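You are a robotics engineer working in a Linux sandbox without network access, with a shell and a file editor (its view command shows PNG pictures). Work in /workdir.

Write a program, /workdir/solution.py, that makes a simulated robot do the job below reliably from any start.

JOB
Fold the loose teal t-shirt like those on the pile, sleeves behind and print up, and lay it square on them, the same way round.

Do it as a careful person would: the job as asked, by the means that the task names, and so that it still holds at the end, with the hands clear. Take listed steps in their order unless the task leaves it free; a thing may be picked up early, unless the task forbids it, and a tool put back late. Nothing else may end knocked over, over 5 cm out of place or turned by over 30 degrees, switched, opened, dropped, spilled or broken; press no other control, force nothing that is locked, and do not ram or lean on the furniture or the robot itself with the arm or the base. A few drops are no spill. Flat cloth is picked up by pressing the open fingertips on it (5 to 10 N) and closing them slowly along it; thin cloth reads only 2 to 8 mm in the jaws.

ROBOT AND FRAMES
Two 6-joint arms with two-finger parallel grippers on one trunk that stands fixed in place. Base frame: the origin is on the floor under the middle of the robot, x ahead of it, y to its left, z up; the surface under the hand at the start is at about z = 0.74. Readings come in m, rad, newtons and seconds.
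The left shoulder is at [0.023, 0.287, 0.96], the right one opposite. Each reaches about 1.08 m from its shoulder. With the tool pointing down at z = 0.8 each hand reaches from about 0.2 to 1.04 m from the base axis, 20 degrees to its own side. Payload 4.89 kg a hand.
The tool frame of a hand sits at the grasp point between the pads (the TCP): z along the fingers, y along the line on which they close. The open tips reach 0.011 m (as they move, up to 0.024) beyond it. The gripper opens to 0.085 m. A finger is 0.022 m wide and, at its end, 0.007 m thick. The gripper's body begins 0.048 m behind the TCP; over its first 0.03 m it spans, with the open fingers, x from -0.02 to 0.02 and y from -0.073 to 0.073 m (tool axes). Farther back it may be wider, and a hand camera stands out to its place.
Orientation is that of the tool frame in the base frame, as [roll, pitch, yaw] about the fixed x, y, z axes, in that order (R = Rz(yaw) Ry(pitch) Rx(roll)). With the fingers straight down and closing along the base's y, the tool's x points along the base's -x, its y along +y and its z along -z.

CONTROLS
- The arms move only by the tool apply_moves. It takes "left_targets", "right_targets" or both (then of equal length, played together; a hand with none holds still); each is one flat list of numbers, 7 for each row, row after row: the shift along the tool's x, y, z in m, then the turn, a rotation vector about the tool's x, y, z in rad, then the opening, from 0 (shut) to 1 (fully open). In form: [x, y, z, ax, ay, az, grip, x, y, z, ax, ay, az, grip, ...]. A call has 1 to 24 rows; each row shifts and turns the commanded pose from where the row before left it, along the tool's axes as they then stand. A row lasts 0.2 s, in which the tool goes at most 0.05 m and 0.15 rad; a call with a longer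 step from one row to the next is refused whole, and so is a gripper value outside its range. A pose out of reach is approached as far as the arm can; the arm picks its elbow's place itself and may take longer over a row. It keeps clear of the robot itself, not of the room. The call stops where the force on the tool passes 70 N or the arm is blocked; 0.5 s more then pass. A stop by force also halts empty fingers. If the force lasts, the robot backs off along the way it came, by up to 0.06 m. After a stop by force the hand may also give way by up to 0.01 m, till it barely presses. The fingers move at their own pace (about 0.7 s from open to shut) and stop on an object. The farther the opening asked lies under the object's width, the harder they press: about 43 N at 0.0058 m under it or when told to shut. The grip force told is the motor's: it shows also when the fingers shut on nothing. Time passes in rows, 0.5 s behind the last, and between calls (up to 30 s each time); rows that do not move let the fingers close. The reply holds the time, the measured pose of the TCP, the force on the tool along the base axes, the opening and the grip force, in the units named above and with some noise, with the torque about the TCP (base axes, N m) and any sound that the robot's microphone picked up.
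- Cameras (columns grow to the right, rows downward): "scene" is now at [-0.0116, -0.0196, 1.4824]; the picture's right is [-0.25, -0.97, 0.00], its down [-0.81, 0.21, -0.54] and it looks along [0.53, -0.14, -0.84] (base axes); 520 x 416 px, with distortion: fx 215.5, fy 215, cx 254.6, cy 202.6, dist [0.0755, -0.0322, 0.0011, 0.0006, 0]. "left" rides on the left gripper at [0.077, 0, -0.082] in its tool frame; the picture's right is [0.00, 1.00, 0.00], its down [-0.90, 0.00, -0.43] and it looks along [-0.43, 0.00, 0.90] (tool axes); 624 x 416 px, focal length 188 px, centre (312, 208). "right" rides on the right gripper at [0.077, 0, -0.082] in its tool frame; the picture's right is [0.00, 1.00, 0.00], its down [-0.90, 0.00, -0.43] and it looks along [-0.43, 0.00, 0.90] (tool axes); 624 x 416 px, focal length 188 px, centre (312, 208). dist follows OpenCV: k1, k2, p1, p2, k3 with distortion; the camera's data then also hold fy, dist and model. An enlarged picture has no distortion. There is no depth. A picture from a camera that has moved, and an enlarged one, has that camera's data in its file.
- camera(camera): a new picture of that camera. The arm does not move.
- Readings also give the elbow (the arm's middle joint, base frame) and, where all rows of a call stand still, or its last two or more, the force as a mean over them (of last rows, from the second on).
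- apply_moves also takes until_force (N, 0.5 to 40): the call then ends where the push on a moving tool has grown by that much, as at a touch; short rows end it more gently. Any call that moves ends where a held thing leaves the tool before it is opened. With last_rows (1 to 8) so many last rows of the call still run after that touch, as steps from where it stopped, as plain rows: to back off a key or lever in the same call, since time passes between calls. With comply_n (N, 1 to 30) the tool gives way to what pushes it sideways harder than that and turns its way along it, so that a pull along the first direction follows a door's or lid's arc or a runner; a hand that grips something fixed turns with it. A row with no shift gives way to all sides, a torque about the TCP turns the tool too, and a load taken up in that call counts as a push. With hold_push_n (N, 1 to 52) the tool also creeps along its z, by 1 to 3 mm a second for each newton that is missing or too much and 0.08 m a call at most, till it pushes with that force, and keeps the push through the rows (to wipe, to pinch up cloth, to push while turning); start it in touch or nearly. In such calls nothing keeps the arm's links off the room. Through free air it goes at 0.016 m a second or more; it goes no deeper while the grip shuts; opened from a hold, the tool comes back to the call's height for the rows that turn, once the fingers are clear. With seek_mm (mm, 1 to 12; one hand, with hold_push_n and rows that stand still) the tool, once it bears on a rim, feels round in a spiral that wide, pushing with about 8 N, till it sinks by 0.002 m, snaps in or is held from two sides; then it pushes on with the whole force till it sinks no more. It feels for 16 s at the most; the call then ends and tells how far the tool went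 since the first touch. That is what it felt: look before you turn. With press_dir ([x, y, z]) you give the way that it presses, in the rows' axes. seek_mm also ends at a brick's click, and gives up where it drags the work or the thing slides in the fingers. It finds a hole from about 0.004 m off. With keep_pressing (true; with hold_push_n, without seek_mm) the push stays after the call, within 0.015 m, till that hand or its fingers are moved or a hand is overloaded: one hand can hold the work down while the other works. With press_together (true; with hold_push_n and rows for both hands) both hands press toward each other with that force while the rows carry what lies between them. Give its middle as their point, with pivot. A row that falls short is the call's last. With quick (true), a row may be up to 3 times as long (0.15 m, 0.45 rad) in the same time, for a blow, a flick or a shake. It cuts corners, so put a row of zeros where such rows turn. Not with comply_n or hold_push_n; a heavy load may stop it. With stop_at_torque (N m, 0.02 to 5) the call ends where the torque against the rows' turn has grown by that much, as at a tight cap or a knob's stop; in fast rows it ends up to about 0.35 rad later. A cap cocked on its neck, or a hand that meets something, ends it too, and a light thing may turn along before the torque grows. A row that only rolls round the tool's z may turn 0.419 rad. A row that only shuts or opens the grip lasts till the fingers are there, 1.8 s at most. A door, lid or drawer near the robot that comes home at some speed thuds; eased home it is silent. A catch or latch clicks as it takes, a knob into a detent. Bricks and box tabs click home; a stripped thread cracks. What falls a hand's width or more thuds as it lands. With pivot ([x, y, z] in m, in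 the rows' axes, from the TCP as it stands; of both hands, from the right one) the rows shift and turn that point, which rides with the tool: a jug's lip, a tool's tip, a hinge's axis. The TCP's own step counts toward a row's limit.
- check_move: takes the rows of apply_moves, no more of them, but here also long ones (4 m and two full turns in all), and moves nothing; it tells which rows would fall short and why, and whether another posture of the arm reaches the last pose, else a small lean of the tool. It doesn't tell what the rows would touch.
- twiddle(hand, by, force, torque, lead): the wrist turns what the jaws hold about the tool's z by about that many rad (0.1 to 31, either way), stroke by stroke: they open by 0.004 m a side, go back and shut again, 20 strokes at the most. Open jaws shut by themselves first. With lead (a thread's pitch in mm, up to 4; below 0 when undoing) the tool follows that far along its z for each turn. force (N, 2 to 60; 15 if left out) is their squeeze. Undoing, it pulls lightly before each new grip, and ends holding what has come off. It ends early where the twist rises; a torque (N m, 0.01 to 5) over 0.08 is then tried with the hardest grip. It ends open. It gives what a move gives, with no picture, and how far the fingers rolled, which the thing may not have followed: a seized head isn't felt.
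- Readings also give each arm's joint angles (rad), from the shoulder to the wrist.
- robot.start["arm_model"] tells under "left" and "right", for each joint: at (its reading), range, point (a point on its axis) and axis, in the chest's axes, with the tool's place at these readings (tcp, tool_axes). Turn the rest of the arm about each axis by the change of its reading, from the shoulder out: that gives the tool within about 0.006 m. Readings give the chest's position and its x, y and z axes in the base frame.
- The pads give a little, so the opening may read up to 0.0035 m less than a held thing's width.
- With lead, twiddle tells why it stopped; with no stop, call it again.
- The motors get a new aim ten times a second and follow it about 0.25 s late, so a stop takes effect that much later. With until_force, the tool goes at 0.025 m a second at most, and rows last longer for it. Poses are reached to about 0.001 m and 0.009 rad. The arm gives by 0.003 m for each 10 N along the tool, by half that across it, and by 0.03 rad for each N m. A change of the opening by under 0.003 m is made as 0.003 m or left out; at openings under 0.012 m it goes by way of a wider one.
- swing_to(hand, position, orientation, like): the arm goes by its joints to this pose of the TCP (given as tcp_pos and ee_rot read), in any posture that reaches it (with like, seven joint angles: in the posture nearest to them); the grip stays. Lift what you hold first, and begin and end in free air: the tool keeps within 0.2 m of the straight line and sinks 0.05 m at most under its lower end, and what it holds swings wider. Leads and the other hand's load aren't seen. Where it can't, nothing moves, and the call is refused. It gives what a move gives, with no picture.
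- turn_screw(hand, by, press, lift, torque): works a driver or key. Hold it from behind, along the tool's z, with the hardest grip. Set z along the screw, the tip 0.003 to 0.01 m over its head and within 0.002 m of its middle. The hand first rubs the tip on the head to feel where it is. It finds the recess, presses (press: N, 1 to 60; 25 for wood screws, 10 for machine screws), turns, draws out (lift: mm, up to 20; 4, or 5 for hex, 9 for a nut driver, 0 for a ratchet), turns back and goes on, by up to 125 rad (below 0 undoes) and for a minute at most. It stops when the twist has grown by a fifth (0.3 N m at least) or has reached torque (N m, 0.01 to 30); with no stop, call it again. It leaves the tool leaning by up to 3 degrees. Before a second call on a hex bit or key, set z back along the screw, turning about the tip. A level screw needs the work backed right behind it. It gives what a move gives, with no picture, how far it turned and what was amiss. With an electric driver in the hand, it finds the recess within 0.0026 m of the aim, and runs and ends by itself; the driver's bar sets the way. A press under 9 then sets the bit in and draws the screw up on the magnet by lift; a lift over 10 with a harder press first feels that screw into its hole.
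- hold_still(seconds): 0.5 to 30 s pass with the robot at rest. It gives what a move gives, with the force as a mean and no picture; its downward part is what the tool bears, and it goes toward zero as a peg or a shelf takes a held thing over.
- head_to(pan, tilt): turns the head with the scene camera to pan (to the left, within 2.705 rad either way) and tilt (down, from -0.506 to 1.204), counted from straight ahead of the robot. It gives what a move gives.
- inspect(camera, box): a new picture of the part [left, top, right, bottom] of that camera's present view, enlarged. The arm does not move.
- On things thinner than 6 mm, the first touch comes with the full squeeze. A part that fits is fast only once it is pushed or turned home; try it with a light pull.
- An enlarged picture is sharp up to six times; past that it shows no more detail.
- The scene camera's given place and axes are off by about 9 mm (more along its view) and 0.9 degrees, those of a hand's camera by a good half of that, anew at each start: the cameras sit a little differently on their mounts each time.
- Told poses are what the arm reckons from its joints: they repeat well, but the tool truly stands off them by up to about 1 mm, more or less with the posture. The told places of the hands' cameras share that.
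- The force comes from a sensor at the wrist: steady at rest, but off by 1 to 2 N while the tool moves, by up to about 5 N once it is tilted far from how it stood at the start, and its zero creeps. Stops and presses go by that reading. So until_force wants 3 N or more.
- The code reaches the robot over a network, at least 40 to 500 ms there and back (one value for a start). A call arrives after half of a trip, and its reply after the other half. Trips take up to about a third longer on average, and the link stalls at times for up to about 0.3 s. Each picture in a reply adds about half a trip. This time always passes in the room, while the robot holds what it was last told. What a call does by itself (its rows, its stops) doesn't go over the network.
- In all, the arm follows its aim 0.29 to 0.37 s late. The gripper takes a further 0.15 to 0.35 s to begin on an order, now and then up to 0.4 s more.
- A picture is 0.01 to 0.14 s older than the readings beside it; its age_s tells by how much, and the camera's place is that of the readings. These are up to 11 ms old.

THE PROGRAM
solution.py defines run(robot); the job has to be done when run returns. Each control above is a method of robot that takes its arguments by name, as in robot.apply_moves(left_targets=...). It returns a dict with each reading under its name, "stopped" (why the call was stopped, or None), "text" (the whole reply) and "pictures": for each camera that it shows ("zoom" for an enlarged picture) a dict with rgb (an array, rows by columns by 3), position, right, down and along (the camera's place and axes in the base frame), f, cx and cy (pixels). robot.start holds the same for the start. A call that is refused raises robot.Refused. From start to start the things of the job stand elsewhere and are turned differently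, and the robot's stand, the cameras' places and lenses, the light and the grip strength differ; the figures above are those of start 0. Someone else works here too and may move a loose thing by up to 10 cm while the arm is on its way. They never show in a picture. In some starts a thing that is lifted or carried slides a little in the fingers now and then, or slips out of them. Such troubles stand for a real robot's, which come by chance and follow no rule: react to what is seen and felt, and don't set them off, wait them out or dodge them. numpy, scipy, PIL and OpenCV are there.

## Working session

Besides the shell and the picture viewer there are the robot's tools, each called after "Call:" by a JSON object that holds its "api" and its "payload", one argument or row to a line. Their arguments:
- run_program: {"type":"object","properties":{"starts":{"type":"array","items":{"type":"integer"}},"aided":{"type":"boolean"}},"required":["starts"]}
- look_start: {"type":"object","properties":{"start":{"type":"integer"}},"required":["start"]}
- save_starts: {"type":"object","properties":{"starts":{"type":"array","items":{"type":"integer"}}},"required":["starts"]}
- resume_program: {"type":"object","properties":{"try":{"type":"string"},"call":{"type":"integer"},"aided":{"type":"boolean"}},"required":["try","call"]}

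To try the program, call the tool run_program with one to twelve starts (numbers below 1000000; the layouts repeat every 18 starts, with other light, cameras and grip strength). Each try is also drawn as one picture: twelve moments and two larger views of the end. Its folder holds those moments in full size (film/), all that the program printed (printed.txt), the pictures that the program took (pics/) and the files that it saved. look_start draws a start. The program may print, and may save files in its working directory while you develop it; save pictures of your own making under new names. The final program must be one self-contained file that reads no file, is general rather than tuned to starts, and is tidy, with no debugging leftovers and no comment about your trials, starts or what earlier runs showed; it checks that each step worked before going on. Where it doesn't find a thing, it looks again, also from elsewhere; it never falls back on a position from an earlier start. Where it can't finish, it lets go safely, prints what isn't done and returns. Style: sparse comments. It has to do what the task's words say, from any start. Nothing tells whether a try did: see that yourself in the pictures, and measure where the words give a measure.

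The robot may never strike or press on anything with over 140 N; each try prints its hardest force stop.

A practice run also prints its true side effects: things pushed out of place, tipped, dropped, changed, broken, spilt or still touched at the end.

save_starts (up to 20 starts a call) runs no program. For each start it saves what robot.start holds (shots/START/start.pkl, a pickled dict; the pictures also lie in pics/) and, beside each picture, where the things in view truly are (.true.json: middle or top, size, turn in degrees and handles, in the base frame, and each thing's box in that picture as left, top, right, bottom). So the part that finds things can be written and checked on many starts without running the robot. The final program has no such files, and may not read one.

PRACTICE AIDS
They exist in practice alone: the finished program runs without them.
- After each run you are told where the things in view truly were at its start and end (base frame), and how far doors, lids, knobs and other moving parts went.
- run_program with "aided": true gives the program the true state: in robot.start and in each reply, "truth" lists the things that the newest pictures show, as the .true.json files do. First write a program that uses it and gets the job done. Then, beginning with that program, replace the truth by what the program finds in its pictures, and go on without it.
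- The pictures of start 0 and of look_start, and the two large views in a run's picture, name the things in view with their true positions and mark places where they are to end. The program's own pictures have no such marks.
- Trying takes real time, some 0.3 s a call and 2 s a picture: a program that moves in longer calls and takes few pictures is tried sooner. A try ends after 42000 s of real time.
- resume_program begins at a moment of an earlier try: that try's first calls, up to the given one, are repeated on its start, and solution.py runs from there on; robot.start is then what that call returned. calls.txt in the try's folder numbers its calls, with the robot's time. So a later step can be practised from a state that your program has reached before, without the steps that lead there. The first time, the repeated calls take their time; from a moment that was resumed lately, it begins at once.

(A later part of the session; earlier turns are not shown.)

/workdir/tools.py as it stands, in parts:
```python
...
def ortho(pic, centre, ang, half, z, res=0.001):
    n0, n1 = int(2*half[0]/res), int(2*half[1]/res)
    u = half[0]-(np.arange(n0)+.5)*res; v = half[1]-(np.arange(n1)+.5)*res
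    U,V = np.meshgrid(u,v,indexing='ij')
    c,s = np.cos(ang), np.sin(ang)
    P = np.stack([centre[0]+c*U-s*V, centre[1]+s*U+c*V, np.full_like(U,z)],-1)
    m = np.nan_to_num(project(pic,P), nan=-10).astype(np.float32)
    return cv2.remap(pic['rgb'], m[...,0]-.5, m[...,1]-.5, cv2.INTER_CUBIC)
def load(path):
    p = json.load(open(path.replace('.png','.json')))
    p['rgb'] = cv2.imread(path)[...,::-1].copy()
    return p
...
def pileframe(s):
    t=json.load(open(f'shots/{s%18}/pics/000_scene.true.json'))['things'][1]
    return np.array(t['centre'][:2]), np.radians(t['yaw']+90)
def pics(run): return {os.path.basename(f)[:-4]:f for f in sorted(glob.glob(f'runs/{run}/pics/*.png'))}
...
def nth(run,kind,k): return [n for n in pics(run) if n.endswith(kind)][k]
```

View /workdir/v/a.png

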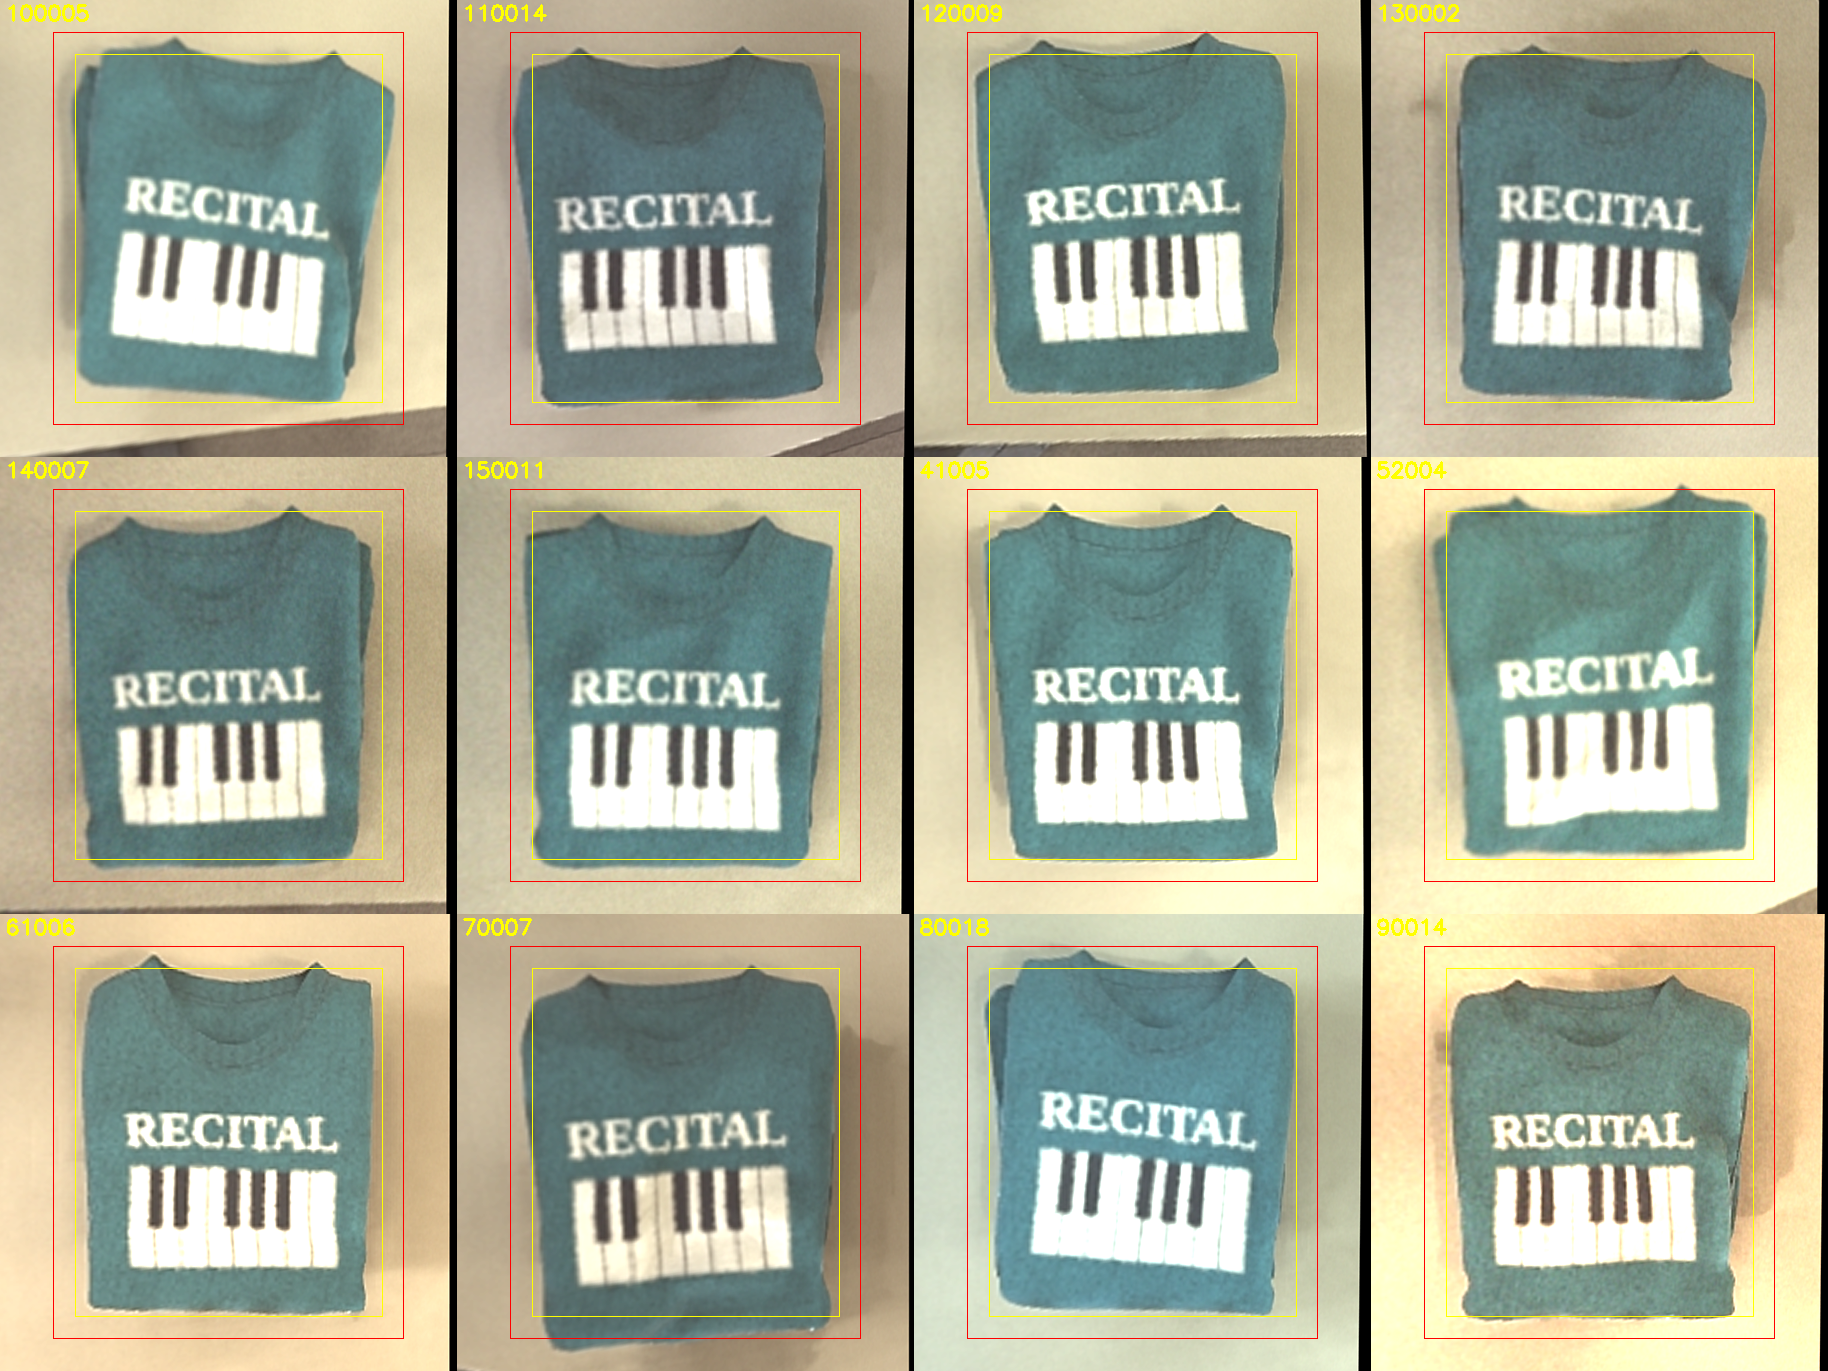

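```bash
cd /workdir && cat > meas.py <<'E'
"""edges of the laid shirt against those of the pile's top shirt, both from the right hand's top views"""
import sys
from tools import *
half=(.17,.17); res=.001
def outline(p,c,a,z):
    im=cv2.GaussianBlur(ortho(p,c,a,half,z,res).astype(np.float32),(0,0),1)+1
    t=np.log(im[...,1:].mean(-1)/im[...,0])
    n=t.shape[0]//2
    cloth=np.median(t[n-45:n-30,n-50:n+50]); table=np.median(np.r_[t[60:280,3:12].ravel(),t[60:280,-12:-3].ravel()])
    m=(t>(cloth+table)/2).astype(np.uint8)
    m=cv2.morphologyEx(m,cv2.MORPH_OPEN,np.ones((3,3)))
    cs,_=cv2.findContours(m,cv2.RETR_EXTERNAL,cv2.CHAIN_APPROX_NONE)
    k=max(cs,key=cv2.contourArea)[:,0].astype(float)
    return np.c_[n-k[:,1],n-k[:,0]]
for r in sorted(sum([glob.glob(f'runs/{p}*') for p in sys.argv[1:]],[])):
    r=os.path.basename(r); s=int(r.split('start')[1]); c,a=pileframe(s)
    o=outline(load(pics(r)[nth(r,'right',-1)]),c,a,.814)
    near=o[(o[:,0]<-80)&(abs(o[:,1])<60),0]
    print('%7d'%s,'u %4.0f..%4.0f  v %4.0f..%4.0f  size %3.0f x %3.0f  near edge mean %4.0f | past the pile box: far %3.0f near %3.0f left %3.0f right %3.0f'%(
      o[:,0].min(),o[:,0].max(),o[:,1].min(),o[:,1].max(),np.ptp(o[:,0]),np.ptp(o[:,1]),near.mean(),o[:,0].max()-122,-o[:,0].min()-122,o[:,1].max()-107.5,-o[:,1].min()-107.5))
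E
python3 meas.py 031 032; python3 -c "
import json;print(json.load(open('shots/5/pics/000_scene.true.json'))['things'][1:])"
```

```text
  10782 u -118.. 120  v -102..  95  size 238 x 197  near edge mean -114 | past the pile box: far  -2 near  -4 left -12 right  -6
   1237 u -117.. 134  v  -98.. 123  size 251 x 221  near edge mean -114 | past the pile box: far  12 near  -5 left  16 right -10
    216 u -119.. 118  v -108.. 104  size 237 x 212  near edge mean -117 | past the pile box: far  -4 near  -3 left  -4 right   0
  22013 u -125.. 132  v -106.. 102  size 257 x 208  near edge mean -118 | past the pile box: far  10 near   3 left  -6 right  -2
   2451 u -127.. 119  v -101.. 100  size 246 x 201  near edge mean -126 | past the pile box: far  -3 near   5 left  -8 right  -6
  33150 u -112.. 137  v -102.. 114  size 249 x 216  near edge mean -109 | past the pile box: far  15 near -10 left   6 right  -6
   3603 u -116.. 130  v -101..  99  size 246 x 200  near edge mean -114 | past the pile box: far   8 near  -6 left  -8 right  -6
   4817 u -123.. 116  v  -98.. 111  size 239 x 209  near edge mean -121 | past the pile box: far  -6 near   1 left   4 right -10
   5982 u -131.. 118  v  -99.. 112  size 249 x 211  near edge mean -127 | past the pile box: far  -4 near   9 left   4 right  -8
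   7101 u -125.. 130  v -108.. 113  size 255 x 221  near edge mean -123 | past the pile box: far   8 near   3 left   6 right   0
   8344 u -131.. 125  v -109.. 110  size 256 x 219  near edge mean -127 | past the pile box: far   3 near   9 left   2 right   2
   9565 u -130.. 120  v -111.. 106  size 250 x 217  near edge mean -127 | past the pile box: far  -2 near   8 left  -2 right   4
 100005 u -119.. 129  v -114.. 107  size 248 x 221  near edge mean -113 | past the pile box: far   7 near  -3 left  -0 right   6
 110014 u -122.. 123  v  -96.. 119  size 245 x 215  near edge mean -118 | past the pile box: far   1 near   0 left  12 right -12
 120009 u -113.. 134  v  -98.. 116  size 247 x 214  near edge mean -111 | past the pile box: far  12 near  -9 left   8 right -10
 130002 u -118.. 118  v -114..  97  size 236 x 211  near edge mean -115 | past the pile box: far  -4 near  -4 left -10 right   6
 140007 u -126.. 122  v  -99.. 111  size 248 x 210  near edge mean -124 | past the pile box: far   0 near   4 left   4 right  -8
 150011 u -125.. 117  v -101.. 111  size 242 x 212  near edge mean -124 | past the pile box: far  -5 near   3 left   4 right  -6
  41005 u -121.. 124  v -103.. 109  size 245 x 212  near edge mean -120 | past the pile box: far   2 near  -1 left   2 right  -4
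  52004 u -117.. 136  v -115.. 114  size 253 x 229  near edge mean -114 | past the pile box: far  14 near  -5 left   6 right   8
  61006 u -118.. 127  v  -99.. 101  size 245 x 200  near edge mean -116 | past the pile box: far   5 near  -4 left  -6 right  -8
  70007 u -143.. 119  v -103.. 113  size 262 x 216  near edge mean -136 | past the pile box: far  -3 near  21 left   6 right  -4
  80018 u -119.. 132  v -104.. 109  size 251 x 213  near edge mean -115 | past the pile box: far  10 near  -3 left   2 right  -4
  90014 u -122.. 112  v -104.. 103  size 234 x 207  near edge mean -121 | past the pile box: far -10 near   0 left  -4 right  -4
[{'name': 'folded recital t-shirt', 'centre': [0.464, -0.593, 0.792], 'size': [0.215, 0.244, 0.021], 'yaw': -80.0, 'tilt': 0, 'foot_top_z': [0.781, 0.802], 'box': [326, 163, 378, 212]}, {'name': 'folded recital t-shirt', 'centre': [0.471, -0.593, 0.771], 'size': [0.215, 0.244, 0.021], 'yaw': -79.0, 'tilt': 0, 'foot_top_z': [0.759, 0.783], 'box': [325, 176, 359, 214]}, {'name': 'folded recital t-shirt', 'centre': [0.475, -0.586, 0.75], 'size': [0.215, 0.244, 0.021], 'yaw': -82.0, 'tilt': 0, 'foot_top_z': [0.738, 0.762], 'box': [322, 177, 357, 217]}]
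```

View /workdir/runs/032_start70007/film.png

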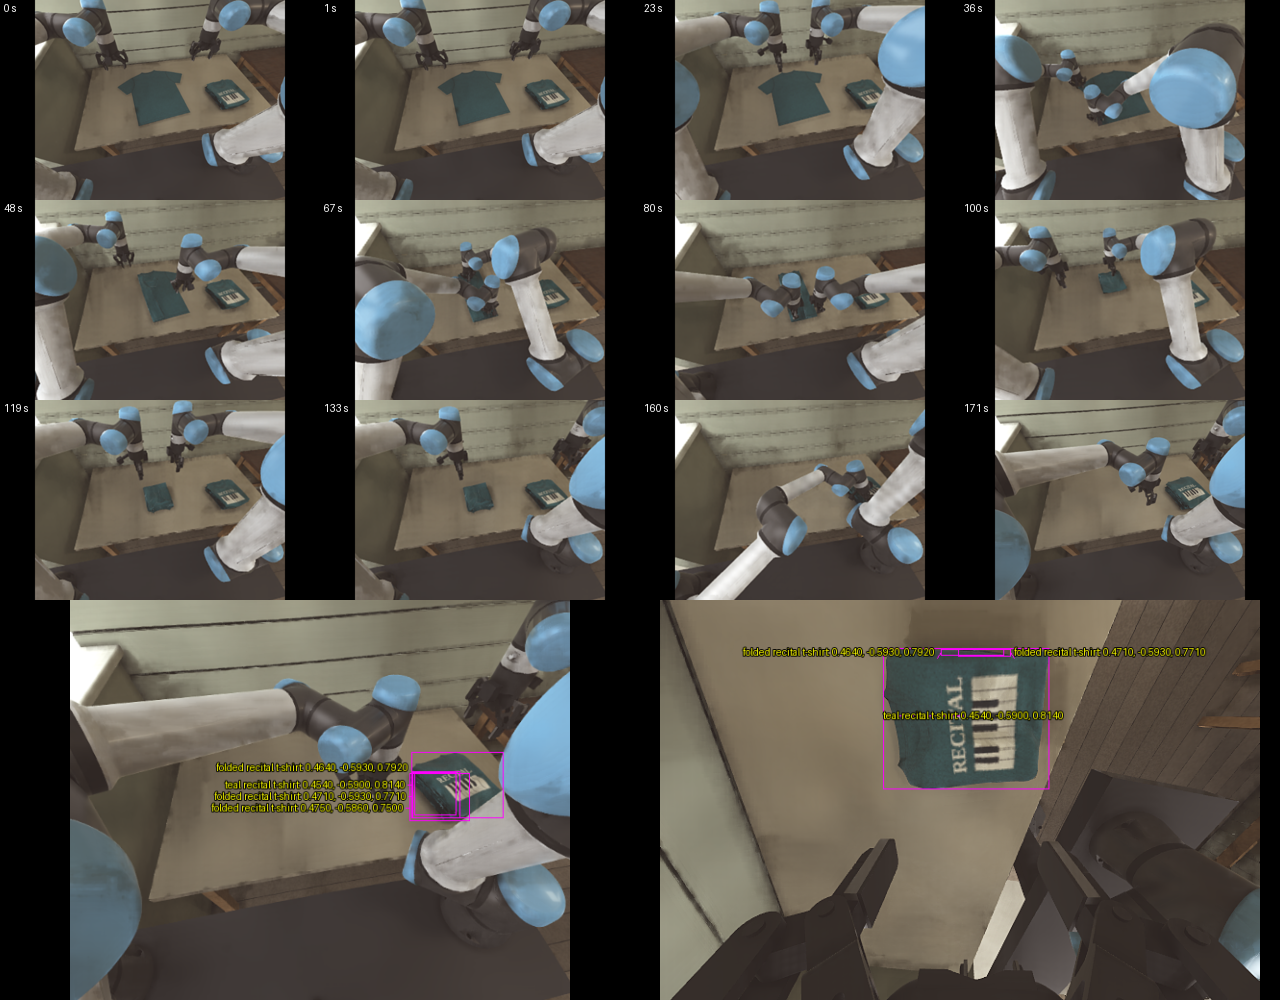

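View /workdir/runs/032_start100005/film.png

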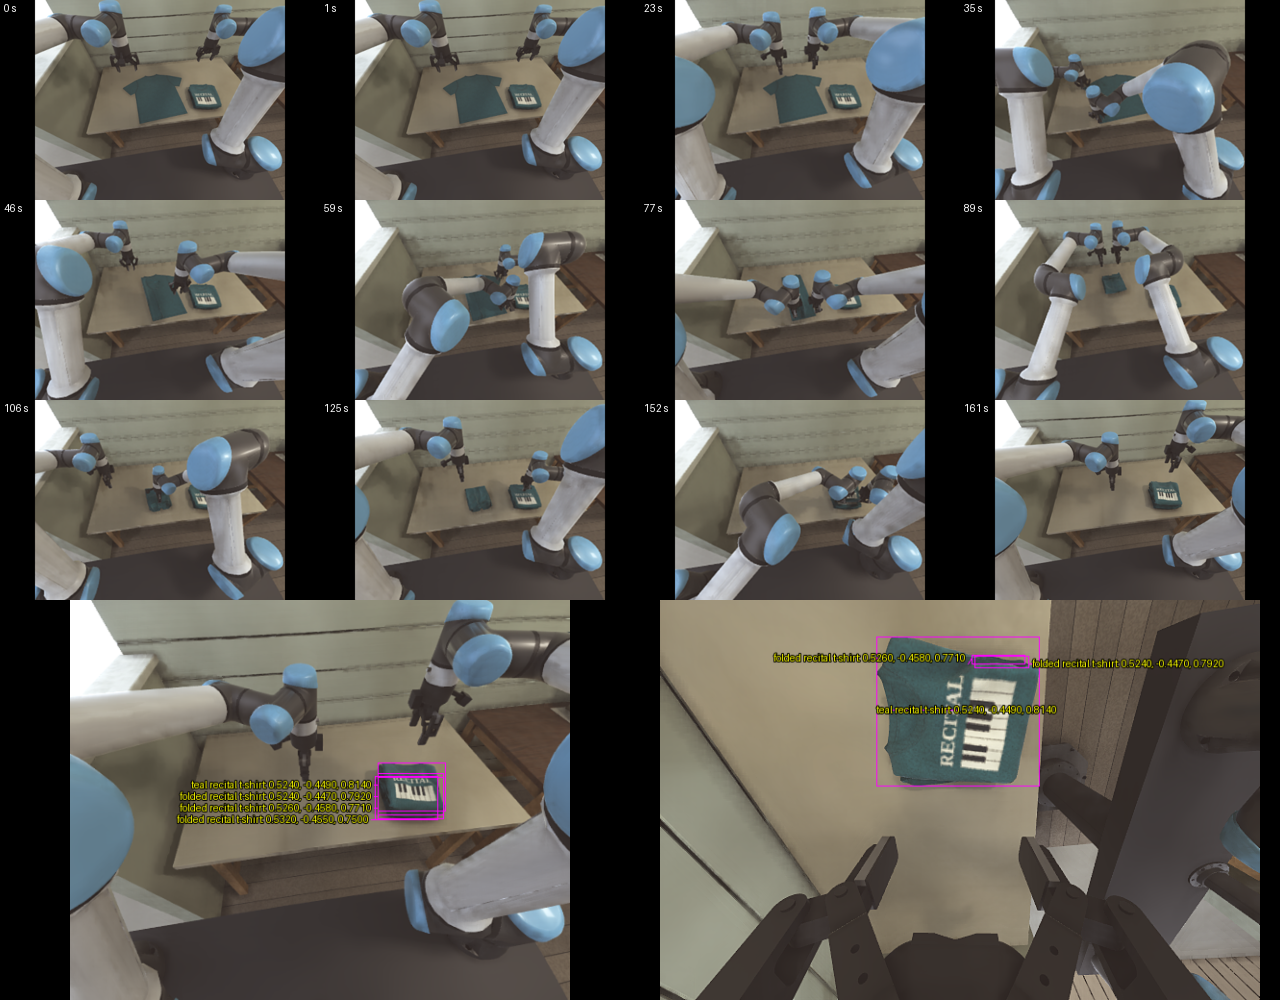

